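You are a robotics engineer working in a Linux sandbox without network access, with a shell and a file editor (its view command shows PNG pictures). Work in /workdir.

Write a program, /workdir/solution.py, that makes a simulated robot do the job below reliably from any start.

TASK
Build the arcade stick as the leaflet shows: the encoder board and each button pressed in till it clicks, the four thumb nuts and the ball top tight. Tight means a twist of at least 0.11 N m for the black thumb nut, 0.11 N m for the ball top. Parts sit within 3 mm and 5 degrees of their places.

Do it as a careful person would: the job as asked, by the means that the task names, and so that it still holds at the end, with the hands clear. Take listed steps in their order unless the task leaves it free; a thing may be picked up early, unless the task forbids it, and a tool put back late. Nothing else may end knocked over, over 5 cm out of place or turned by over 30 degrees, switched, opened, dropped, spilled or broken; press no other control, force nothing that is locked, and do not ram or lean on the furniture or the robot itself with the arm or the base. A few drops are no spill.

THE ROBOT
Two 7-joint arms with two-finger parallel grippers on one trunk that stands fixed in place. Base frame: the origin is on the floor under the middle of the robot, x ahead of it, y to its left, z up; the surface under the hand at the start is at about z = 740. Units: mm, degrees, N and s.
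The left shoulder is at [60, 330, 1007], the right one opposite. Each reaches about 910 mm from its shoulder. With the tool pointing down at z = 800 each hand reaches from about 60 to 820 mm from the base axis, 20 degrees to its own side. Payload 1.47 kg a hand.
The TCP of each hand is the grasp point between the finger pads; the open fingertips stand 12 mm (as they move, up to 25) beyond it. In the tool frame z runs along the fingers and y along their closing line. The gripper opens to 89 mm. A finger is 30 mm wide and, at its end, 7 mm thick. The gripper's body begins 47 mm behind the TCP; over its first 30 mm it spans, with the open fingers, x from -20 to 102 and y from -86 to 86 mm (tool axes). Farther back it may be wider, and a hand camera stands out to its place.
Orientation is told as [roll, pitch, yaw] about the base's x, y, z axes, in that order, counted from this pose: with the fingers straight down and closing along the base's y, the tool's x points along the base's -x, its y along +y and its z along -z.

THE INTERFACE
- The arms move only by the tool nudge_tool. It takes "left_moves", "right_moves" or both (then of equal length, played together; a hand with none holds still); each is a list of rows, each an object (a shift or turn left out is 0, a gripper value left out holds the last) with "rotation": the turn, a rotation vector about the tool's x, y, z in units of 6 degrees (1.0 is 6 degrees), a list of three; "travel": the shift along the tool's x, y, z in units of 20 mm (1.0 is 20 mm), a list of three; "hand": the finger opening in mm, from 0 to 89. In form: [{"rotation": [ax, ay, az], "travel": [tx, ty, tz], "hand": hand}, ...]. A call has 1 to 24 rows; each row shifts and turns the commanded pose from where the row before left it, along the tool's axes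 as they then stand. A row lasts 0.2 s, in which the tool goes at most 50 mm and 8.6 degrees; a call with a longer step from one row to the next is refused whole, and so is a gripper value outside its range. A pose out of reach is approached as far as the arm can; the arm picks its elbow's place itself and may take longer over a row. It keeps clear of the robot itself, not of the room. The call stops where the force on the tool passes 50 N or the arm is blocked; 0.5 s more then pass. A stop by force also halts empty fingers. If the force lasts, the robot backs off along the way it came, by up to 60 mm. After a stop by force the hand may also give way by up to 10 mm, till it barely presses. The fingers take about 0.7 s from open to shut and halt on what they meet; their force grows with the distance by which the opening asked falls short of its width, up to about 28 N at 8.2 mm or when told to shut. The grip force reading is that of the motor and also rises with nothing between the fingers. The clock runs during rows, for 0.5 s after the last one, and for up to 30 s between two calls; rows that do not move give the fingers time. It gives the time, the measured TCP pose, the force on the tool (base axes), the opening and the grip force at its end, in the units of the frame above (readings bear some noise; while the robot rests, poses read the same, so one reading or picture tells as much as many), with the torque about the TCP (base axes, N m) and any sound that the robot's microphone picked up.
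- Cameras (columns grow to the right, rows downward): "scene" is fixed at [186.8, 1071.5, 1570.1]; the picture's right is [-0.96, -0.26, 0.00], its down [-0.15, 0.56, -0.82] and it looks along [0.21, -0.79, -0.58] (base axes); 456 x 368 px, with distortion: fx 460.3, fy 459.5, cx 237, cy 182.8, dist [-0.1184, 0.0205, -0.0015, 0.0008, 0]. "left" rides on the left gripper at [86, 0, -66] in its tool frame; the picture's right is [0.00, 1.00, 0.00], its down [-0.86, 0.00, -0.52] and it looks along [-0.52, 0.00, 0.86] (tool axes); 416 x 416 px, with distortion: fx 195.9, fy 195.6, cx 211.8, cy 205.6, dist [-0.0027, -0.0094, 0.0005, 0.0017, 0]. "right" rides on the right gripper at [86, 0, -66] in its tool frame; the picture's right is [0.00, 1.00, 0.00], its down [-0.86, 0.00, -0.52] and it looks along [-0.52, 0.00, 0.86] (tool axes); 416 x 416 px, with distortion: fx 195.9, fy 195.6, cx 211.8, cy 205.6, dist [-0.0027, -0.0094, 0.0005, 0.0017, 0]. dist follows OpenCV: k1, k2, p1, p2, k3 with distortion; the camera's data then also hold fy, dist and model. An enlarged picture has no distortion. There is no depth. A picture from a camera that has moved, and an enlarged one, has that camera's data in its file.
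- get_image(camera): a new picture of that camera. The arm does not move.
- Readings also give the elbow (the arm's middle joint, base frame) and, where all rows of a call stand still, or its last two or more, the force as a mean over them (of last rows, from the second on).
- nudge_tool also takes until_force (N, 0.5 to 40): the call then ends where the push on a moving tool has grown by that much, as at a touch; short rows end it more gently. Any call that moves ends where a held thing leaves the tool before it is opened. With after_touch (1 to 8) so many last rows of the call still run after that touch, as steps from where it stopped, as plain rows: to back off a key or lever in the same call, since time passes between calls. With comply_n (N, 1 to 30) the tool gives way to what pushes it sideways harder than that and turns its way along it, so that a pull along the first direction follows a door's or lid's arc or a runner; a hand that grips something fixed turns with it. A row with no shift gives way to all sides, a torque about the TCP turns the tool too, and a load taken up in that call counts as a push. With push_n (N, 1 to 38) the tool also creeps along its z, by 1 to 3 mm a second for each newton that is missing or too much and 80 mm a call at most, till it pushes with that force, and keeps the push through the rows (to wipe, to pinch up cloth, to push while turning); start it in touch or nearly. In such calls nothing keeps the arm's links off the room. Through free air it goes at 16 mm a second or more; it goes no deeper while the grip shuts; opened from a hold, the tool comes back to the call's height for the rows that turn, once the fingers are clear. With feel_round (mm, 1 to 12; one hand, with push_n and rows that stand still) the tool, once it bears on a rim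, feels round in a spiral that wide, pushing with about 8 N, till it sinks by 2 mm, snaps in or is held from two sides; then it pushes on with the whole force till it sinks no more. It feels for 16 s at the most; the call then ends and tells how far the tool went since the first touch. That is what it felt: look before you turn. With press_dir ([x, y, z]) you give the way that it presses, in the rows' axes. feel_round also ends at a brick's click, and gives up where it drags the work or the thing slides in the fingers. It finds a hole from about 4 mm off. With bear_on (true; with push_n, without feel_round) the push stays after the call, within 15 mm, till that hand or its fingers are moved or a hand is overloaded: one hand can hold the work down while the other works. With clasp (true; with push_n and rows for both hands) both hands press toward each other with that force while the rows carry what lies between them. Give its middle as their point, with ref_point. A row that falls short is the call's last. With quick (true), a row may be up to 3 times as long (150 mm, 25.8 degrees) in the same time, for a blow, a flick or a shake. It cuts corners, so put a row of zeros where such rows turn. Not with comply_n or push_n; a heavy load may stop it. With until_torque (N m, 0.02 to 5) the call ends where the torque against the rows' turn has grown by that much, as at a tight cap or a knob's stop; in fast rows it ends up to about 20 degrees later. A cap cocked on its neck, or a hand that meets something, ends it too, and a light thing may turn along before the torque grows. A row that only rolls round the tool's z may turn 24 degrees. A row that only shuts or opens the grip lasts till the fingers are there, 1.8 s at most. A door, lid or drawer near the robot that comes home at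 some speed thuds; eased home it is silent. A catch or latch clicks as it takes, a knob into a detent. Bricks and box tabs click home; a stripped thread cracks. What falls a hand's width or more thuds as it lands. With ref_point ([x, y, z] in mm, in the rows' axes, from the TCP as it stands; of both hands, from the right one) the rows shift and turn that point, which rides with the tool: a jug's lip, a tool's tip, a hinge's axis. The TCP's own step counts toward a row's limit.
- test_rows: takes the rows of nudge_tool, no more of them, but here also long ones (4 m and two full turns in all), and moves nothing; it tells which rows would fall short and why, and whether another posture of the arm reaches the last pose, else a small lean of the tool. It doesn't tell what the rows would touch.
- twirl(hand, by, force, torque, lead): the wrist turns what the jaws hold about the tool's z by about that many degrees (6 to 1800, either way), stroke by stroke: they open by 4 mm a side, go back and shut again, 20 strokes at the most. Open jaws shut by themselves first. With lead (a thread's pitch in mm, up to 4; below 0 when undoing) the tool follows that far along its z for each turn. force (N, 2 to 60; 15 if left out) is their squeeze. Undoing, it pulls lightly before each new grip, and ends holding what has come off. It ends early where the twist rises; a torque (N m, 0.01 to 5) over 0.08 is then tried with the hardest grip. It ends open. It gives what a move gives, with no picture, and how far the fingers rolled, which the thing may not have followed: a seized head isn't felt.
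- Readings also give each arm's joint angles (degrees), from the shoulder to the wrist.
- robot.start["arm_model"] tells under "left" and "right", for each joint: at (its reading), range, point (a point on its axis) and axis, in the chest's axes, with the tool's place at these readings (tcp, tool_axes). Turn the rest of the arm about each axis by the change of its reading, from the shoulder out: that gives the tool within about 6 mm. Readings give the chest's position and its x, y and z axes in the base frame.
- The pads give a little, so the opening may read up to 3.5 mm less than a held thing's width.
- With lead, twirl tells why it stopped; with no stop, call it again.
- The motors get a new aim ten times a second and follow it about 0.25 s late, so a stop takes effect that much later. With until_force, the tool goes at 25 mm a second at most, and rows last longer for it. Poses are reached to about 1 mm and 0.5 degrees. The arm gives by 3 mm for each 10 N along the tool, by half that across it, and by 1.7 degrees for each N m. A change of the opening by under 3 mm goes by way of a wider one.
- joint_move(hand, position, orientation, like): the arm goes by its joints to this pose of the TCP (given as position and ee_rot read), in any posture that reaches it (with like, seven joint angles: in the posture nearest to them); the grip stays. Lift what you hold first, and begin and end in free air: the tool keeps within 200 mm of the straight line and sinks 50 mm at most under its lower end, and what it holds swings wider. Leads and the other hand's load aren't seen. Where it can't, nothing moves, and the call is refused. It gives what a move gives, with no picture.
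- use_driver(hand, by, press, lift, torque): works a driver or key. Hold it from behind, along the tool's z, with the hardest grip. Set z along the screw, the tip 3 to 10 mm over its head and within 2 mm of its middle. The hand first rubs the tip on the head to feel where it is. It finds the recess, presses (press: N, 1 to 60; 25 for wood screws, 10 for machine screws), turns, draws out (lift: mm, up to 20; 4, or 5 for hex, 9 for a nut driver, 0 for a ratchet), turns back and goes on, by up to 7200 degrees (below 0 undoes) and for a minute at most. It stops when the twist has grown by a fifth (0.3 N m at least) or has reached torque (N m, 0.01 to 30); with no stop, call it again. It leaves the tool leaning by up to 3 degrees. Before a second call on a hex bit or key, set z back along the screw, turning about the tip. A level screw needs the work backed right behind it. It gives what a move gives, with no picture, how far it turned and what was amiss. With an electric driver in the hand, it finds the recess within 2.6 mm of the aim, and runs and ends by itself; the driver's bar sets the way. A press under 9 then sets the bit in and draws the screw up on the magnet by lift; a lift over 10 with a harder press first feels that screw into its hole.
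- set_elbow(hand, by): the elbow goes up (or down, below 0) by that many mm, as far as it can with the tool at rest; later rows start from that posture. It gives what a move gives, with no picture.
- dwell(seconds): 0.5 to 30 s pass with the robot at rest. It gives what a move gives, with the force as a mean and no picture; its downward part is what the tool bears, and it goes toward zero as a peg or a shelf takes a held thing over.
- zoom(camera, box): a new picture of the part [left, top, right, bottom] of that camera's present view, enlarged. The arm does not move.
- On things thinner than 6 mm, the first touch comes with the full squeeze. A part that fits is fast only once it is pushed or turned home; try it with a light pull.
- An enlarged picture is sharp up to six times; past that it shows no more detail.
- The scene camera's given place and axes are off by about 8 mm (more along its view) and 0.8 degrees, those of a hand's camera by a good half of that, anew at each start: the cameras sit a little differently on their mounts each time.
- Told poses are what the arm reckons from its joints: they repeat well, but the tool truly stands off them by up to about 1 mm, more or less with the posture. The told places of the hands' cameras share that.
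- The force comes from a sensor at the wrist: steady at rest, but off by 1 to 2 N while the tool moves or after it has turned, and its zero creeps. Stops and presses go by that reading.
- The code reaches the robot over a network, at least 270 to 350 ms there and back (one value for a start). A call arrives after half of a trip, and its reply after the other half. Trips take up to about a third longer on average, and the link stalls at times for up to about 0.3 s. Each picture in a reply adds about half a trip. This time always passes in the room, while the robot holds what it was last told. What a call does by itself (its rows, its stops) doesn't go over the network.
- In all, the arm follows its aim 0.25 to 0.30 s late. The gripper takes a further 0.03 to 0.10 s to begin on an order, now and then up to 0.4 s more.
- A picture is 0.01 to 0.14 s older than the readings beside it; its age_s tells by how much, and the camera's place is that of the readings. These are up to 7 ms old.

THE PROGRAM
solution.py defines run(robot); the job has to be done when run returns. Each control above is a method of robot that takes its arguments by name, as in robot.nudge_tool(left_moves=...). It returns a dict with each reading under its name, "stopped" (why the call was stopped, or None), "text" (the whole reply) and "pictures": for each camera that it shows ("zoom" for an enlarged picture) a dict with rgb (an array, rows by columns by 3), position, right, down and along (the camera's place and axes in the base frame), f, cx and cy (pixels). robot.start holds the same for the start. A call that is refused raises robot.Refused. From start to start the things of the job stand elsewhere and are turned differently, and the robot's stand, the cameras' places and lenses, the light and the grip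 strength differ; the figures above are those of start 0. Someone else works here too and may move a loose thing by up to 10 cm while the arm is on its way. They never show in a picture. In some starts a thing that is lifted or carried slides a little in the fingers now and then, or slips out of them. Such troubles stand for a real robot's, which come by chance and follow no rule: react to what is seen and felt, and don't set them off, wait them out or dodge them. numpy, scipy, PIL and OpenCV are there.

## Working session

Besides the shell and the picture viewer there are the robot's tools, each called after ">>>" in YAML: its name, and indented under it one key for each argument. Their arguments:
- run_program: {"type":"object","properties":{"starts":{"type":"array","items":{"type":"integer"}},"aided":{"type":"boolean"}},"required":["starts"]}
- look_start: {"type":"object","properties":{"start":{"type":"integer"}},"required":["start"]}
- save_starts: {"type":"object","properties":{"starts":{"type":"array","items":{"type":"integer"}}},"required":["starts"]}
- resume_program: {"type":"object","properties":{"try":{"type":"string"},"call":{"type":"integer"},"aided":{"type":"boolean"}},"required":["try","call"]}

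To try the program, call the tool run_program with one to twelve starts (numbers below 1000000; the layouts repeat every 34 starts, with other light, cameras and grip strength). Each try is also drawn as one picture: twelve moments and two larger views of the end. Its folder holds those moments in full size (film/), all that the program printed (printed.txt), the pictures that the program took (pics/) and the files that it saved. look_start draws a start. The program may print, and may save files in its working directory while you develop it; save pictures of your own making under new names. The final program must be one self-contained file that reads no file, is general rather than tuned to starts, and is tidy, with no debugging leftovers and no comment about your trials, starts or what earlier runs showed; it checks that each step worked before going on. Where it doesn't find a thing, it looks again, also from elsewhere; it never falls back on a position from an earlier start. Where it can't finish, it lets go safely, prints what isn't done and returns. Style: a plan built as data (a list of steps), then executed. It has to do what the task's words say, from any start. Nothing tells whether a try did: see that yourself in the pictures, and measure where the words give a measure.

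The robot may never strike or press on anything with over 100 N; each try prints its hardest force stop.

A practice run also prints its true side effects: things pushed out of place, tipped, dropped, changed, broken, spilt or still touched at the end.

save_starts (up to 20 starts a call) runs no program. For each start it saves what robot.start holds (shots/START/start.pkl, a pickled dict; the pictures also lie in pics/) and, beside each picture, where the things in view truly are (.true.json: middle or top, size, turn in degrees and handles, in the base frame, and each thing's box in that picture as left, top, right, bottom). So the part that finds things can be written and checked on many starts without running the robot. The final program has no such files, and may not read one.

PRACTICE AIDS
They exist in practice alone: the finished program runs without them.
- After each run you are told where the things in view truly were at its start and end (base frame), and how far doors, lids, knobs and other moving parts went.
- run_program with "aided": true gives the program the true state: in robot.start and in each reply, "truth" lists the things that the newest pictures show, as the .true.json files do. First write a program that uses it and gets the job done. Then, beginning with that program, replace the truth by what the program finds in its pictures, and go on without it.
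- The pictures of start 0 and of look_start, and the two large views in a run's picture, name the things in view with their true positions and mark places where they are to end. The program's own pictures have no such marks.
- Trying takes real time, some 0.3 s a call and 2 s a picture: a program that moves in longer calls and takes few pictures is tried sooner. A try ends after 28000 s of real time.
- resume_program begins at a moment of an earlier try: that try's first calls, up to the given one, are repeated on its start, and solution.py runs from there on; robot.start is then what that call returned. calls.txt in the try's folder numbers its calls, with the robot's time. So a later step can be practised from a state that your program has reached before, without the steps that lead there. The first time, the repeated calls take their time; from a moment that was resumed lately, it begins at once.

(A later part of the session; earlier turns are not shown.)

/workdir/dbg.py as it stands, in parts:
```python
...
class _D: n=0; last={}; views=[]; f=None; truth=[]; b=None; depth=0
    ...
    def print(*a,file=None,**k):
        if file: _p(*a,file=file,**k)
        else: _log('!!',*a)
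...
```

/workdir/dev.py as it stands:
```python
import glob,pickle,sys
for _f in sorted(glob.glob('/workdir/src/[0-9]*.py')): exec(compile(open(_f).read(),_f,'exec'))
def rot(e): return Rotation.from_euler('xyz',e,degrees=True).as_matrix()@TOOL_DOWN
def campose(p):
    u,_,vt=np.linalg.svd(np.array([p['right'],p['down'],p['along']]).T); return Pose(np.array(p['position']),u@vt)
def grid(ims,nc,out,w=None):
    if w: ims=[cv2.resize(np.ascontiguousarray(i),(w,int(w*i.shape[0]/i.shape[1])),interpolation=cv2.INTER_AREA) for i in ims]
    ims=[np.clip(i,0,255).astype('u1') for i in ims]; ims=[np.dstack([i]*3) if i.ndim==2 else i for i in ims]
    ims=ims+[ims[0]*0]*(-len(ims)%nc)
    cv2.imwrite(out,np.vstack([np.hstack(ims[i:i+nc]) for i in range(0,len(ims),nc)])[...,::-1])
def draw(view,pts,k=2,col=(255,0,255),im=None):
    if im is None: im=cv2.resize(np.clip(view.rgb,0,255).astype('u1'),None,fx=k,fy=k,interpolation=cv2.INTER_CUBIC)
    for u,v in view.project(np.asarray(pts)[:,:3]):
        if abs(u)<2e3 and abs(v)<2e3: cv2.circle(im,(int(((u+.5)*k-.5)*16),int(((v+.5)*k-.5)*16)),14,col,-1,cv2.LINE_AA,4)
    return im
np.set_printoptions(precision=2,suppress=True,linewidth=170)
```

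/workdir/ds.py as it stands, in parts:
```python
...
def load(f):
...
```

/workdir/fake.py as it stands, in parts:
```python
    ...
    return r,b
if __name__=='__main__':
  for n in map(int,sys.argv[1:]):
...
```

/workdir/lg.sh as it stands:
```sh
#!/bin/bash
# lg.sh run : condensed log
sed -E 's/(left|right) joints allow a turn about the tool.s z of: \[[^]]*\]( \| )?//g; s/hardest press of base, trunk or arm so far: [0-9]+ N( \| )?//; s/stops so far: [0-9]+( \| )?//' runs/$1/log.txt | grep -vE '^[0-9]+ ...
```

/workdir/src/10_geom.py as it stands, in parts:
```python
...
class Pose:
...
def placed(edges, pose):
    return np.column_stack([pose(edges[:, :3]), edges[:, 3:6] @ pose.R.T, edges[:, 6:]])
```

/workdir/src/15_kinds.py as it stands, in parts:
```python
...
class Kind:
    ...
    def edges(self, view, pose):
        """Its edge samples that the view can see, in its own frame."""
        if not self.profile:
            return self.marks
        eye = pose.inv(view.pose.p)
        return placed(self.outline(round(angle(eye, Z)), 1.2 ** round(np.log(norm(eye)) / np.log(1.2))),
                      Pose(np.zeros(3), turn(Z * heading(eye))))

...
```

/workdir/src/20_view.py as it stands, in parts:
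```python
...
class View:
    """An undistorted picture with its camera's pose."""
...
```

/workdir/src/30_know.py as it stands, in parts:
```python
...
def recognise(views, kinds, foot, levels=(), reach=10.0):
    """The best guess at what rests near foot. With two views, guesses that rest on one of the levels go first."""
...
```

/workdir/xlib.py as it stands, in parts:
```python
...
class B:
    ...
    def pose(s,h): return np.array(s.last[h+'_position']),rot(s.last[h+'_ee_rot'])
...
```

```bash
cd /workdir; for s in 21 26 28 13 17 27 1; do echo "--- $s"; ./lg.sh 019_start$s 190 | grep -E '!!|ELBOW|REFUSED|CRASH|leant|out of reach|hand_over|thud'; done
```

```text
--- 21
192 389s    REFUSED joint_move it found no way there; nothing moved [139. 181. 886.] [ -0.  13. 180.]
194 392s    REFUSED joint_move it found no way there; nothing moved [139. 181. 886.] [ -0.  13. 180.]
196 394s    REFUSED joint_move it found no way there; nothing moved [139. 181. 886.] [ -0.  13. 180.]
198 395s    REFUSED joint_move it found no way there; nothing moved [139. 181. 886.] [ -0.  13. 180.]
201 398s    REFUSED joint_move it found no way there; nothing moved [139. 181. 886.] [ -0.  13. 180.]
203 400s    REFUSED joint_move it found no way there; nothing moved [139. 181. 886.] [ -0.  13. 180.]
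216 423s > hand_over R
228 451s > hand_over L
255 505s    REFUSED joint_move it found no way there; nothing moved [194. 207. 886.] [  -0.   13. -150.]
257 507s    REFUSED joint_move it found no way there; nothing moved [194. 207. 886.] [  -0.   13. -150.]
259 509s    REFUSED joint_move it found no way there; nothing moved [194. 207. 886.] [  -0.   13. -150.]
261 511s    REFUSED joint_move it found no way there; nothing moved [194. 207. 886.] [  -0.   13. -150.]
264 515s    REFUSED joint_move it found no way there; nothing moved [194. 207. 886.] [  -0.   13. -150.]
266 517s    REFUSED joint_move it found no way there; nothing moved [194. 207. 886.] [  -0.   13. -150.]
458 1133s !! the arcade stick is built
--- 26
187 386s > hand_over R
249 751s    twirl the left forearm leant on something, up to 40 N | stopped: the arm was blocked (forearm on something outside); the commanded pose is now the measured one | fingers rolled: 
256 768s !! fit the thumb nut at (-73, 118): the thumb nut has not run home
439 1288s !! the arcade stick is built
--- 28
65 162s !! fit the encoder board at (0, -42): the fingers met something beside the encoder board
218 457s !! flips: the way to the large button is blocked
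228 474s !! flips: the way to the large button is blocked
238 491s !! flips: the way to the large button is blocked
334 816s !! fit the small button at (62, 28): the small button has slipped out of the fingers
431 1010s > hand_over R
494 1140s !! fit the dust washer at (-4, 78): the dust washer has slid in the fingers
511 1180s !! fit the dust washer at (-4, 78): the fingers did not close on the dust washer
513 1183s !! fit the dust washer at (-4, 78): the right arm was stopped: stopped in row 3 (right hand): the held thing left the tool; the commanded pose is now the measured one
557 1412s !! the arcade stick is built
--- 13
98 223s !! fit the lever unit at (-4, 78): the fingers did not close on the lever unit
118 261s !! fit the lever unit at (-4, 78): the fingers did not close on the lever unit
249 554s !! fit the button panel at (0, 0): the hands were stopped with the panel: stopped in row 9 (right hand): the held thing left the tool; the commanded pose is now the measured one
281 613s !! fit the button panel at (0, 0): the hands were stopped with the panel: stopped in row 3 (right hand): the held thing left the tool; the commanded pose is now the measured one
312 679s !! fit the button panel at (0, 0): the hands were stopped with the panel: stopped in row 11 (right hand): the held thing left the tool; the commanded pose is now the measured one
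314 682s !! not done: fit the button panel at (0, 0); flips; fit the thumb nut at (-73, 118); fit the blue large button at (-39, 14); fit the small button at (62, 28); fit the shaft sleeve a
--- 17
183 402s    REFUSED joint_move it found no way there; nothing moved [150. 171. 886.] [  0.  13. 150.]
185 405s    REFUSED joint_move it found no way there; nothing moved [150. 171. 886.] [  0.  13. 150.]
187 408s    REFUSED joint_move it found no way there; nothing moved [150. 171. 956.] [  0.  13. 150.]
189 410s    REFUSED joint_move it found no way there; nothing moved [150. 171. 886.] [  0.  13. 150.]
191 413s    REFUSED joint_move it found no way there; nothing moved [150. 171. 886.] [  0.  13. 150.]
194 416s    REFUSED joint_move it found no way there; nothing moved [150. 171. 886.] [  0.  13. 150.]
196 419s    REFUSED joint_move it found no way there; nothing moved [150. 171. 886.] [  0.  13. 150.]
209 445s > hand_over R
211 450s    joint_move heard: thud | stopped (right hand): the held thing left the tool; the commanded pose is now the measured one 
211 450s !! flips: the small button has slipped out of the fingers
288 739s !! fit the small button at (62, 28): the small button has slipped out of the fingers
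343 861s > hand_over L
455 1062s !! fit the shaft sleeve at (-4, 78): the shaft sleeve does not go in
611 1342s !! fit the ball top at (-4, 78): the ball top does not go in
679 1461s !! fit the ball top at (-4, 78): the ball top does not go in
747 1581s !! fit the ball top at (-4, 78): the ball top does not go in
755 1600s !! the arcade stick is built
--- 27
186 372s    REFUSED joint_move it found no way there; nothing moved [211. 247. 886.] [  0.  13. 150.]
188 375s    REFUSED joint_move it found no way there; nothing moved [211. 247. 886.] [  0.  13. 150.]
307 715s !! fit the shaft sleeve at (-4, 78): the shaft sleeve has slipped out of the fingers
357 822s !! fit the shaft sleeve at (-4, 78): the shaft sleeve is no longer where it was seen
377 863s > hand_over R
380 866s !! fit the shaft sleeve at (-4, 78): the shaft sleeve has slid in the fingers
382 870s    nudge_tool heard: thud 
447 1124s !! the arcade stick is built
--- 1
151 325s !! fit the button panel at (0, 0): the hands were stopped with the panel: stopped in row 8 (right hand): the held thing left the tool; the commanded pose is now the measured one
182 386s !! fit the button panel at (0, 0): the hands were stopped with the panel: stopped in row 5 (right hand): the held thing left the tool; the commanded pose is now the measured one
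360 985s !! fit the small button at (62, 28): the small button has slipped out of the fingers
361 986s    nudge_tool heard: thud 
498 1370s !! the arcade stick is built
```

```bash
cd /workdir; f(){ ./lg.sh 019_start$1 165 | grep -vE '> (scan|take)|REFUSED' | awk -v a=$2 -v b=$3 '$1>=a && $1<=b' | sed -E 's/ F\[[^]]*\]//; s/best_grasp (.) <[^>]*> .. /grasp \1 /'; echo; }; f 1 348 362; f 28 326 345; f 17 280 289; f 27 298 308;  f 27 352 384; f 13 92 135; grep -h twirl runs/019_*/log.txt | sed -E 's/.*(rolled: [0-9.]*).*(j3=.*)/\1 \2/' | tr '\n' ';'; for x in "1 360" "28 334" "17 288" "27 307"; do set -- $x; sed -n "$(($2-3)),$2p" runs/019_start$1/calls.txt | tr '\n' ';'; echo; done
```

```text
351 967s inspect L <white small [ 402.  -125.   763.7] t0 0.88> -> <white small [ 401.8 -124.1  763.7] t0 0.75>  
351 967s grasp L () -> G([ 401.8 -124.1  792.8]y-164.6t0 c0.1 gap3.4 o38)  
353 974s feel L [ 401.8 -124.1  822.8]y-164.6t0 -> 0.52  at [0.5 0.4 0.5] j3=0
354 974s still (v354) [0.3 0.2 0. ] 0.71
356 979s feel L [ 401.8 -124.1  792.8]y-164.6t0 -> 0.32  at [-0.7 -0.3  0.3] j3=0
360 985s    joint_move stopped (left hand): the held thing left the tool; the commanded pose is now the measured one 
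360 985s !! fit the small button at (62, 28): the small button has slipped out of the fingers
360 985s > recover 
361 986s    nudge_tool heard: thud 

327 804s feel L [ 275.  -188.1  823.2]y-180.0t0 -> 0.22  at [0.7 0.  0.2] j3=2
328 804s still (v328) [ 0.3 -0.3  0. ] 0.72
330 809s feel L [ 275.  -188.1  793.2]y-180.0t0 -> 0.72  at [-0.5 -0.5  0.7] j3=2
334 816s    joint_move stopped (left hand): the held thing left the tool; the commanded pose is now the measured one 
334 816s !! fit the small button at (62, 28): the small button has slipped out of the fingers
334 816s > recover 
340 827s inspect R <white small [ 320.6 -337.2  753.1] t0 0.73> -> <white small [ 320.3 -337.8  753.1] t0 0.76>  
340 827s grasp R ([ 610.7 -300.8  772.9]y-140.5t29,[ 507.6 -351.6  778.3]y-105.4t0,[ 507.8 -351.7  778.3]y-60.0t
343 835s feel R [ 320.3 -337.8  812.2]y-105.0t0 -> 0.12  at [-0.1  0.1  0.1] j3=-2
344 835s still (v344) [0.4 0.5 0. ] 0.75

281 726s feel L [ 268.1 -161.8  823.2]y179.9t0 -> 0.12  at [ 0.  -0.4  0.1] j3=3
282 726s still (v282) [-0.2 -0.5  0. ] 0.78
284 731s feel L [ 268.1 -161.8  793.2]y179.9t0 -> 0.32  at [-0.3 -0.   0.3] j3=3
288 739s    joint_move stopped (left hand): the held thing left the tool; the commanded pose is now the measured one 
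288 739s !! fit the small button at (62, 28): the small button has slipped out of the fingers
288 739s > recover 

299 700s inspect R <black shaft [607.2 -68.1 767.5] t0 1.00> -> <black shaft [607.4 -67.9 767.5] t0 0.82> TRUE[sleeve [-0.6  1.1  0.5] t0] 
299 700s grasp R () -> G([607.4 -67.9 796.6]y-30.0t0 c0.0 gap5.5 o25)  
301 705s feel R [607.4 -67.9 826.6]y-30.0t0 -> 0.18  at [ 0.1 -0.1  0.2] j3=-4
302 705s still (v302) [ 0.3 -0.   0. ] 0.87
304 710s feel R [607.4 -67.9 796.6]y-30.0t0 -> 0.58  at [-0.4  0.3  0.6] j3=-3
307 715s !! fit the shaft sleeve at (-4, 78): the shaft sleeve has slipped out of the fingers
307 715s > recover 
308 716s    nudge_tool stopped in row 1 (right hand): the held thing left the tool; the commanded pose is now the measured one 

353 814s inspect R <black shaft [588.2 -49.4 758. ] t90 0.48> -> <black shaft [587.6 -48.6 758. ] t90 0.70> TRUE[sleeve [-0.4  0.4 -0. ] t90] 
353 814s grasp R () -> G([600.2 -61.3 780.1]y134.6t0 c43.8 gap-5.0 o21)  
353 814s grasp L () -> G([600.2 -61.3 780.1]y134.6t0 c43.8 gap-5.0 o21)  
356 822s feel R [600.2 -61.3 810.1]y134.6t0 -> -0.42  at [ 0.2  0.  -0.4] j3=-0
357 822s still (v357) [ 1.5 -0.   0. ] 0.06
357 822s !! fit the shaft sleeve at (-4, 78): the shaft sleeve is no longer where it was seen
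357 822s > recover 
361 827s inspect R <black shaft [587.6 -48.6 758. ] t90 1.00> -> None  
369 846s inspect R <black shaft [ 597.5 -107.1  758. ] t90 0.61> -> <black shaft [ 597.1 -106.3  758. ] t90 0.72> TRUE[sleeve [-0.9  0.7 -0. ] t90] 
369 846s grasp R () -> G([ 604.3 -120.4  777.1]y117.0t0 c11.1 gap-0.6 o18)  
369 846s grasp L () -> G([589.  -90.3 777.1]y-63.0t0 c192.1 gap-15.8 o18)  
372 855s feel R [ 604.3 -120.4  807.1]y117.0t0 -> -0.42  at [-0.2 -0.8 -0.4] j3=-1
373 855s still (v373) [-0.1  0.5  0. ] 0.73
375 860s feel R [ 604.3 -120.4  777.1]y117.0t0 -> 0.28  at [0.2 0.7 0.3] j3=-1
377 863s > hand_over R
380 866s in_fingers v380 <black shaft [ 460.    -0.7 1010. ] t90 1.00> -> <black shaft [ 460.     0.1 1010.8] t82 0.79> TRUE[sleeve [-1.   1.1 -0.2] t90] 
380 866s !! fit the shaft sleeve at (-4, 78): the shaft sleeve has slid in the fingers
380 866s ===== fit the dust washer at (-4, 78) cpu 85
382 870s    nudge_tool heard: thud 

92 207s inspect L < lever [426.9 226.2 786.5] t0 0.62> -> <gray lever [428.2 234.2 765.7] t0 0.36>  
92 207s grasp L () -> G([428.2 236.3 783.1]y90.3t20 c1310.6 gap-47.5 o63)  
92 207s grasp R () -> G([428.2 234.2 782.4]y-89.7t0 c1312.7 gap-47.7 o63)  
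94 216s feel L [428.1 246.6 811.3]y90.3t20 -> -0.85  at [ 0.1 -0.3 -0.9] j3=-7
95 216s still (v95) [-0.2 -0.3  0. ] 0.25
97 222s feel L [428.2 236.3 783.1]y90.3t20 -> 0.71  at [-0.1 -0.2  0.8] j3=-6
98 223s !! fit the lever unit at (-4, 78): the fingers did not close on the lever unit
98 223s > recover 
104 231s inspect L <gray lever [428.2 234.2 765.7] t0 1.00> -> None  
110 240s inspect L < lever [427.1 226.4 786.5] t0 0.61> -> <gray lever [428.2 234.4 765.4] t0 0.39>  
110 240s grasp L ([428.2 236.3 783.1]y90.3t20) -> G([428.2 234.4 782.1]y-179.7t0 c1328.9 gap-48.0 o63)  
110 240s grasp R ([428.2 236.3 783.1]y90.3t20) -> G([428.2 234.4 782.1]y-179.7t0 c1328.8 gap-48.0 o63)  
113 252s feel L [428.2 234.4 812.1]y-179.7t0 -> -1.16  at [ 0.2  0.2 -1.2] j3=2
114 252s still (v114) [ 1.8 -1.   0. ] 0.38
117 259s feel L [428.2 234.4 782.1]y-179.7t0 -> 1.34  at [-0.  -0.5  1.3] j3=2
118 261s !! fit the lever unit at (-4, 78): the fingers did not close on the lever unit
118 261s > recover 
124 270s inspect L <gray lever [428.2 234.4 765.4] t0 1.00> -> None  
130 280s inspect L < lever [426.8 226.1 786.5] t0 0.59> -> None  

rolled: 1080.0 j3=-16.9;rolled: 1090.0 j3=-24.7;rolled: 599.0 j3=-14.5;rolled: 349.0 j3=27.7;rolled: 1070.0 j3=-16.8;rolled: 890.0 j3=-13.1;rolled: 183.0 j3=14.5;rolled: 1070.0 j3=-15.1;rolled: 900.0 j3=-12.7;rolled: 205.0 j3=10.7;rolled: 1070.0 j3=-15.0;rolled: 1080.0 j3=-12.7;rolled: 28.0 j3=24.7;rolled: 1060.0 j3=-0.4;rolled: 900.0 j3=0.5;rolled: 184.0 j3=10.2;rolled: 1110.0 j3=-62.7;rolled: 1070.0 j3=-49.2;rolled: 600.0 j3=-28.7;rolled: 461.0 j3=-67.9;rolled: 264.0 j3=0.4;rolled: 1060.0 j3=-1.9;rolled: 900.0 j3=0.3;rolled: 183.0 j3=10.0;rolled: 1080.0 j3=-29.4;rolled: 1080.0 j3=-31.3;rolled: 27.0 j3=8.1;rolled: 1090.0 j3=-35.9;rolled: 900.0 j3=-37.5;rolled: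 133.0 j3=-19.0;rolled: 1070.0 j3=-15.3;rolled: 1080.0 j3=-12.9;rolled: 37.0 j3=22.0;rolled: 1060.0 j3=-2.2;rolled: 900.0 j3=1.1;rolled: 183.0 j3=10.4;rolled: 1110.0 j3=-61.9;rolled: 1070.0 j3=-48.9;rolled: 1.0 j3=-15.7;rolled: 1060.0 j3=-2.2;rolled: 900.0 j3=0.1;rolled: 183.0 j3=10.0;357 979.9 s nudge_tool;358 981.6 s nudge_tool;359 983.5 s nudge_tool;360 985.3 s joint_move;
331 810.3 s nudge_tool;332 812.0 s nudge_tool;333 813.9 s nudge_tool;334 816.3 s joint_move;
285 748.6 s joint_move;286 751.5 s joint_move;287 751.8 s zoom;288 758.4 s joint_move;
304 713.0 s nudge_tool;305 714.9 s nudge_tool;306 715.9 s nudge_tool;307 717.4 s joint_move;
```

```bash
cd /workdir; cat > f.sh <<'E'
#!/bin/bash
# f.sh run from to
./lg.sh $1 ${4:-165} | grep -vE '> (scan|take)|REFUSED' | awk -v a=$2 -v b=$3 '$1>=a && $1<=b' | sed -E 's/ F\[[^]]*\]//; s/best_grasp (.) <[^>]*> .. (\(.*\)|\.\.) ->/grasp \1 /; s/ j3=-?[0-9]$//; s/  +/ /g; s/\[ /[/g'; echo
E
chmod +x f.sh; ./f.sh 019_start13 131 215 | grep -E 'inspect|feel L|feel R' | cut -c1-130; ./f.sh 019_start17 405 455 | grep -E 'feel|in_f' | awk '{print $5,$6,$9,$11,$12}' | tr '\n' ';'; echo;  ./f.sh 019_start17 556 611 | grep -E 'feel|in_f|inspect' | awk '{print $5,$6,$9,$11,$12}' | tr '\n' ';' ; echo; ./lg.sh 019_start28 | grep move_case | awk '{print $1,$5,$6,$7}' | tr '\n' ';'; echo;  ./f.sh 019_start28 56 165 150 | grep -v ' move ' | tail -32
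```

```text
136 291s inspect L < lever [427.7 243.1 786.5] t0 0.56> -> None 
150 333s inspect L < lever [527.2 -17.7 797.5] t0 0.82> -> None 
172 398s inspect L < lever [656.2 124.6 786.5] t0 0.41> -> None 
175 404s inspect R < lever [558.2 -181. 786.5] t0 0.37> -> None 
180 415s inspect L < lever [302.2 503.6 797.5] t0 0.36> -> None 
182 418s inspect L < lever [653. 176.6 797.5] t0 0.35> -> None 
186 426s inspect L < lever [303.2 385.5 786.5] t0 0.33> -> None 
194 444s inspect L < lever [462.3 -15.4 797.5] t0 0.86> -> <white lever [461. -16.6 797.5] t0 0.70> TRUE[unit [-1. -0.6 0.5] t0] 
197 452s feel L [461. -16.6 838.1]y-107.3t0 -> -0.33 at [0.4 -0.1 -0.3]
200 457s feel L [461. -16.6 808.1]y-107.3t0 -> -0.03 at [-0.4 -0.1 -0. ]
210 478s feel L [428.8 233. 810.6]y-89.7t0 -> 3.10 at [-0.2 -0.3 3.1]
<black shaft 882.7] 1.00> ->;[429.1 182.3 35.20 [0.6 0.4;[428.6 182.9 34.60 [0.3 -0.1;[429.2 181.4 35.30 [-0. 0.4;[429.8 183.2 35.10 [0.1 0.1;[427.9 182.1 34.90 [0.2 -0.3;[430.3 181.6 35.70 [-0.9 -0.1;[428.8 183.7 34.90 [0.5 -0.7;[428.4 180.9 35.00 [0.2 0.8;[430.7 182.9 35.70 [-0.3 0.3;[427.5 183. 34.60 [0.3 -0.5;[429.9 180.7 35.80 [-0.6 0.3;[429.7 184.1 35.80 [-0.1 -0.5;[427.4 181.3 34.40 [0.6 0.7;[431.1 181.9 36.00 [-0.6 -0.6;[427.9 184.1 35.40 [0.7 0.2;
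[521.1 -133.5 -> at [0.4;[521.1 -133.5 -> at [-0.6;<red ball 884.2] 1.00> ->;[429.5 182.4 6.36 [-0.3 0.1;[429. 182.9 6.36 [0.1 0.4;[429.6 181.5 6.06 [-0. 0.1;[430.2 183.3 6.26 [0.1 -0.4;[428.3 182.2 6.16 [-0.1 0.4;[430.7 181.7 6.16 [0.2 -0.5;[429.2 183.8 6.36 [-0.6 0.1;[428.8 181. 6.46 [-0.1 -0.;[431.1 183. 6.26 [0.2 0.;[427.9 183.1 6.26 [0.3 0.3;[430.3 180.8 5.96 [-0. 0.;[430.1 184.2 6.56 [-0.3 -0.5;[427.8 181.4 6.16 [0.1 0.4;[431.6 182. 6.56 [0. 0.1;[428.3 184.2 6.36 [-0.1 -0.8;
120 [432.9 105.7 806.1]y0.0t0;149 [432.8 105.7 806.1]y0.0t0;204 [433.3 105.1 806.1]y-0.1t0;290 [433.2 105.3 806.1]y-0.2t0;320 [433.1 105. 806.1]y-0.1t0;372 [428. 108.3 806.1]y-2.0t0;477 [427.9 108.5 806.1]y-2.0t0;555 [428. 108. 806.1]y-1.9t0;
75 184s feel R [611.1 -313.5 798.5]y-140.6t29 -> -1.00 at [0.3 0.4 -1. ]
76 184s still (v76) [0.1 -0. 0. ] 0.75
78 188s feel R [599.9 -312.5 778.4]y-140.6t29 -> 0.80 at [0.1 0.1 0.9]
80 192s > set_down R
83 201s feel R [422.9 -231.5 804.5]y-150.0t20 -> -0.11 at [0.7 -0.1 -0.1]
85 206s feel R [422.9 -231.5 782.5]y-150.0t20 -> 7.99 at [1.4 0.3 8. ]
92 216s inspect R <blue encoder [426.1 -230.1 759.6] t0 1.00> -> <gray encoder [425.8 -230.5 759.7] t1 0.76> TRUE[board [-0.2 0.5 0.7] t0] 
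92 216s grasp R G([426. -230.6 782.9]y30.3t1 c0.9 gap9.
95 228s feel R [426.3 -230.6 805.9]y30.3t1 -> -1.43 at [-1. -0.1 -1.4]
96 228s still (v96) [-0. 0.6 0. ] 0.58
98 233s feel R [426. -230.6 782.9]y30.3t1 -> 1.08 at [0.6 0.4 1.1]
104 242s in_fingers v104 <gray encoder [433.2 62.3 793.8] t0 1.00> -> <gray encoder [432.9 62.1 793.5] t1 0.77> TRUE[board [-1.1 0.1 0.5] t1] 
108 251s nudge_tool heard: snap 
109 252s feel R [433.1 63.8 789.2]y90.2t0 -> 1.84 at [-0.3 -0.5 1.8]
118 265s inspect R <gray encoder [433.1 63.5 766.8] t0 1.00> -> <black encoder [432.4 63.5 767.4] t0 0.81> TRUE[board [-0.6 0.5 0.4] t0] 
120 268s > move_case [432.9 105.7 806.1]y0.0t0
120 268s ===== fit the lever unit at (-4, 78) cpu 42
124 274s inspect R < lever [510.2 -158.4 797.1] t0 0.74> -> <white lever [509.8 -158.3 797.1] t0 0.60> TRUE[unit [-0.2 0.7 0.1] t0] 
124 274s grasp R G([509.8 -158.3 807.8]y87.0t0 c0.0 gap12
126 279s feel R [509.8 -158.3 837.8]y87.0t0 -> -1.58 at [-0.1 0.2 -1.6]
127 279s still (v127) [-0.2 0.1 0. ] 0.59
129 284s feel R [509.8 -158.3 807.8]y87.0t0 -> 0.82 at [-0.4 -0.2 0.8]
135 295s in_fingers v135 <white lever [428.6 185.2 837. ] t0 1.00> -> <white lever [428.1 185.4 837.3] t0 0.60> TRUE[unit [-0.9 0.4 0.3] t0] 
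139 306s feel R [428.8 183.8 811.1]y90.2t0 -> 3.30 at [0.2 0.3 3.3]
147 316s inspect R <white lever [428.8 183.7 802.1] t0 1.00> -> <white lever [429.2 184. 801.1] t0 0.57> TRUE[unit [0.2 0. -0.9] t0] 
149 318s > move_case [432.8 105.7 806.1]y0.0t0
149 318s ===== fit the button panel at (0, 0) cpu 43
154 328s inspect L < button [407.8 395.4 774.6] t0 0.71> -> < button [408.2 395.1 773.9] t0 0.90> TRUE[panel [0.2 0.1 -0.1] t0] 
160 343s feel L [403.6 474.6 824.5]y-179.8t18 -> -0.94 at [-0.8 0. -0.9]
162 348s feel R [404. 315.5 824.4]y0.1t18 -> -0.12 at [0.2 -0. -0.1]
164 348s sight [408.2 395.1 773.9]y90.1t0 -> < button [408. 395.5 774.6] t0 0.55> TRUE[panel [-0. 0.5 0.6] t0] 
```

```bash
cd /workdir; export OMP_NUM_THREADS=1 OPENBLAS_NUM_THREADS=1; cat > vw.py <<'E'
from dev import *
def views(run):
    out={}
    with open(f'runs/{run}/views.pkl','rb') as f:
        while True:
            try: d=pickle.load(f)
            except EOFError: return out
            out[d['n']]=d
def mk(d):
    return View(dict(d,rgb=cv2.imdecode(np.frombuffer(d['png'],'u1'),1)),Pose(*d['tool']),d['mount'])
def img(d): return cv2.imdecode(np.frombuffer(d['png'],'u1'),1)
if __name__=='__main__':
    # vw.py ncol width run:n,n,n ...
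    ims=[]
    for a in sys.argv[3:]:
        r,ns=a.split(':'); V=views(r)
        for n in map(int,ns.split(',')):
            n=max(k for k in V if k<=n); im=cv2.resize(img(V[n]),(int(sys.argv[2]),)*2,interpolation=cv2.INTER_AREA); cv2.putText(im,f'{r[9:]}:{n}',(3,14),0,.45,(255,0,255)); ims.append(im)
    grid(ims,int(sys.argv[1]),'my/m.png')
E
./lg.sh 019_start17 140| grep -E 'inspect.*red ball' ; ./f.sh 019_start28 346 372 130; ./f.sh 019_start28 208 218 130;  ./f.sh 019_start28 486 513 150; ./f.sh 019_start17 398 410 170
```

```text
535 1203s inspect R <red large [ 260.7 -350.6  753.1] t0 0.64> -> <red ball [ 259.1 -350.5  757.4] t0 0.60>  
554 1245s inspect R <red ball [ 521.2 -134.3  768.4] t0 1.00> -> <red ball [ 521.1 -133.5  768.4] t0 0.85>  
622 1364s inspect R <red ball [ 521.3 -118.6  768.5] t0 1.00> -> <red ball [ 521.9 -119.   768.4] t0 0.78>  
690 1482s inspect R <red ball [ 521.4 -118.5  768.1] t0 1.00> -> <red ball [ 522.4 -118.9  768.4] t0 0.84>  
346 840s feel R [320.3 -337.8 782.2]y-105.0t0 -> 0.82 at [0.5 0.2 0.8]
352 851s in_fingers v352 <white small [495.5 133.5 840.3] t0 1.00> -> <white small [495.9 133.8 840. ] t0 0.78> 
356 858s feel R [495.2 133.2 842.3]y-105.0t0 -> 13.65 at [-0.1 -0.1 13.7]
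360 866s feel R [494.6 133.8 842.3]y-105.0t0 -> 0.75 at [-2.9 0.3 0.8]
367 879s feel R [495.2 132.9 838.2]y-105.0t0 -> 3.95 at [-0.3 -0.1 4. ]
367 879s probe R [495.2 132.9 816.8] 15 3 -> 0.95 
368 881s nudge_tool heard: snap 
372 886s > move_case [428. 108.3 806.1]y-2.0t0
372 886s ===== fit the shaft sleeve at (-4, 78) cpu 52

210 440s inspect R <black thumb [223.4 312.2 747.1] t0 0.69> -> <black thumb [223. 312.7 747.1] t0 0.62> TRUE[nut [0. 0.7 0.1] t
214 447s inspect R <yellow large [507.9 -350.8 753.1] t180 0.67> -> <yellow large [507.6 -351.6 753.1] t180 0.69> TRUE[button 
214 447s grasp R G([507.6 -351.6 7
218 457s feel R [507.6 -351.6 808.3]y-105.4t0 -> 6.03 at [0.9 -0. 6. ]
218 457s !! flips: the way to the large button is blocked
218 457s > recover 

486 1128s still (v486) [-0.8 -0.7 0. ] 0.42
488 1131s feel L [286.1 -5. 784.6]y165.0t0 -> -0.21 at [0.5 0.7 -0.2]
494 1140s in_fingers v494 <black dust [426.1 186.1 867. ] t0 1.00> -> <black dust [423.9 185.9 869.2] t0 0.64> TRUE[washer [-2.1 -0.1 -1.8] t2] 
494 1140s !! fit the dust washer at (-4, 78): the dust washer has slid in the fingers
494 1140s > recover 
494 1140s > set_down L
496 1149s feel L [427.2 -215.1 784.4]y150.0t1 -> -0.40 at [1.4 0.6 -0.4]
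498 1153s feel L [427.2 -215.1 762.4]y150.0t1 -> 13.00 at [1.1 -0.6 13. ]
505 1167s inspect R <black dust [425.7 -215.1 757.1] t0 1.00> -> <black dust [428.1 -215. 752.1] t0 0.91> TRUE[washer [0.1 -0. 0.1] t0] 
505 1167s best_grasp R <black dust [428.1 -215. 752.1] t0 1.00> .. ([610.7 -300.8 772.9]y-140.5t29,[507.6 -351.6 778.3]y-105.4t0,[507.8 -351.7
507 1175s feel R [428.1 -215. 783.5]y-180.0t0 -> -0.31 at [0. 0. -0.3]
508 1175s still (v508) [0.3 -0.3 0. ] 0.91
510 1178s feel R [428.1 -215. 775.5]y-180.0t0 -> 0.69 at [0.3 0.1 0.7]
511 1180s !! fit the dust washer at (-4, 78): the fingers did not close on the dust washer
511 1180s > recover 
513 1183s nudge_tool stopped in row 3 (right hand): the held thing left the tool; the commanded pose is now the measured one 
513 1183s !! fit the dust washer at (-4, 78): the right arm was stopped: stopped in row 3 (right hand): the held thing left the tool; the commanded po
513 1183s ===== fit the ball top at (-4, 78) cpu 81

398 972s inspect L <black shaft [335.8 -194.9 767.6] t0 0.66> -> <black shaft [334.8 -195. 767.6] t0 0.71> TRUE[sleeve [-0.2 0. 0.6] t0] 
398 972s grasp L G([334.8 -195. 796.8]y-179.9t0 c0.0 gap20.5 o25) 
400 978s feel L [334.8 -195. 826.8]y-179.9t0 -> -0.07 at [0.8 -0. -0.1]
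401 978s still (v401) [-0.1 -0.1 0. ] 0.82
403 983s feel L [334.8 -195. 796.8]y-179.9t0 -> 0.73 at [-0.2 -0.1 0.7]
409 991s in_fingers v409 <black shaft [429.9 182.1 882.7] t0 1.00> -> <black shaft [429.8 181.7 882.9] t2 0.77> TRUE[sleeve [-0.2 -0.3 -0.1] t1] 
```

```bash
cd /workdir; export OMP_NUM_THREADS=1 OPENBLAS_NUM_THREADS=1; for s in 1 26 27 21 28; do ./lg.sh 019_start$s 120| grep -E 'inspect.*red ball'|tail -1; ./lg.sh 019_start$s | grep -A40 'fit the ball' | grep -E 'feel|probe' | tail -n +3| awk '{print $3,$(NF>11?9:NF)}' | tr '\n' ';'; echo; done; python3 vw.py 5 300 019_start17:533,535,552,554,620,622,688,690,409 019_start28:212,214,352,494,508 019_start27:380
```

```text
469 1164s inspect R <red ball [ 521.9 -371.4  757. ] t0 0.63> -> <red ball [ 523.7 -371.9  757. ] t0 0.75>  
feel 3.46;feel 1.45;probe -1.55;
411 1084s inspect L <red large [ 248.4 -253.8  764.1] t0 0.67> -> <red ball [ 247.7 -254.8  768.4] t0 0.77>  
feel ->;feel 1.15;probe -1.85;
418 926s inspect R <red large [ 575.3 -429.9  753. ] t0 0.64> -> <red ball [ 574.9 -429.5  757.2] t0 0.59>  
feel 1.96;feel 1.00;probe -2.00;
429 929s inspect L <red ball [305.8 100.9 768.3] t0 1.00> -> <red ball [305.8 101.5 768.3] t0 0.87>  
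feel 3.46;feel 1.20;probe -1.80;
528 1205s inspect L <red large [ 242.9 -263.   764.1] t0 0.62> -> <red ball [ 241.8 -263.8  768.4] t0 0.72>  
feel ->;feel 1.05;probe -1.95;
```

View /workdir/my/m.png

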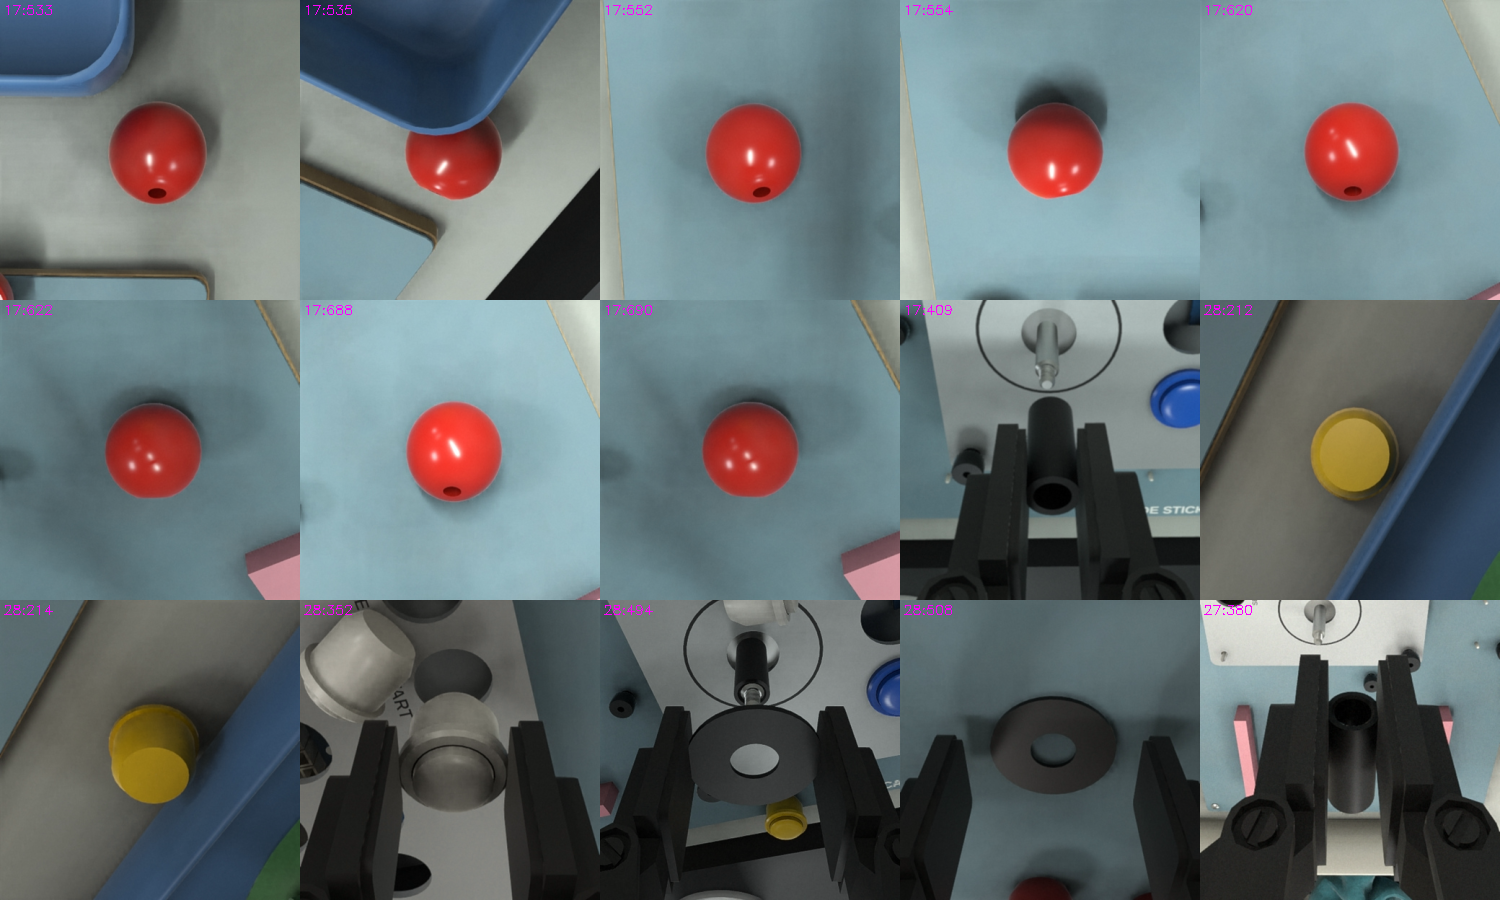

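```bash
cd /workdir; export OMP_NUM_THREADS=1 OPENBLAS_NUM_THREADS=1
cat > /tmp/a.py <<'E'
from vw import *
V=views('019_start5'); ns=[n for n in V if 444<n<=450]; print(ns)
vs=[mk(V[n]) for n in ns[-2:]]
t=recognise(vs[:1],[NUT,SLEEVE],vec(237.7,-69.5,740.2),reach=16); print(t.kind.name,t.pose.p,t.pose.axis,t.score,t.colour)
t=recognise(vs,[NUT,SLEEVE],t.foot,[740.2,751.2],reach=8); print(t.kind.name,t.pose.p,t.pose.axis,t.score,t.colour)
ims=[draw(v,placed(t.kind.edges(v,t.pose),t.pose),1) for v in vs]
for n in (424,426,476,478): ims.append(img(V[max(k for k in V if k<=n)]))
grid(ims,6,'my/m.png',260)
E
python3 /tmp/a.py
```

```text
[446, 448, 450]
thumb nut [241.96 -54.49 748.1 ] [1. 0. 0.] 0.4868590767781482 gray
shaft sleeve [246.1  -45.96 747.2 ] [-0. -1.  0.] 0.3214674838640811 gray
```

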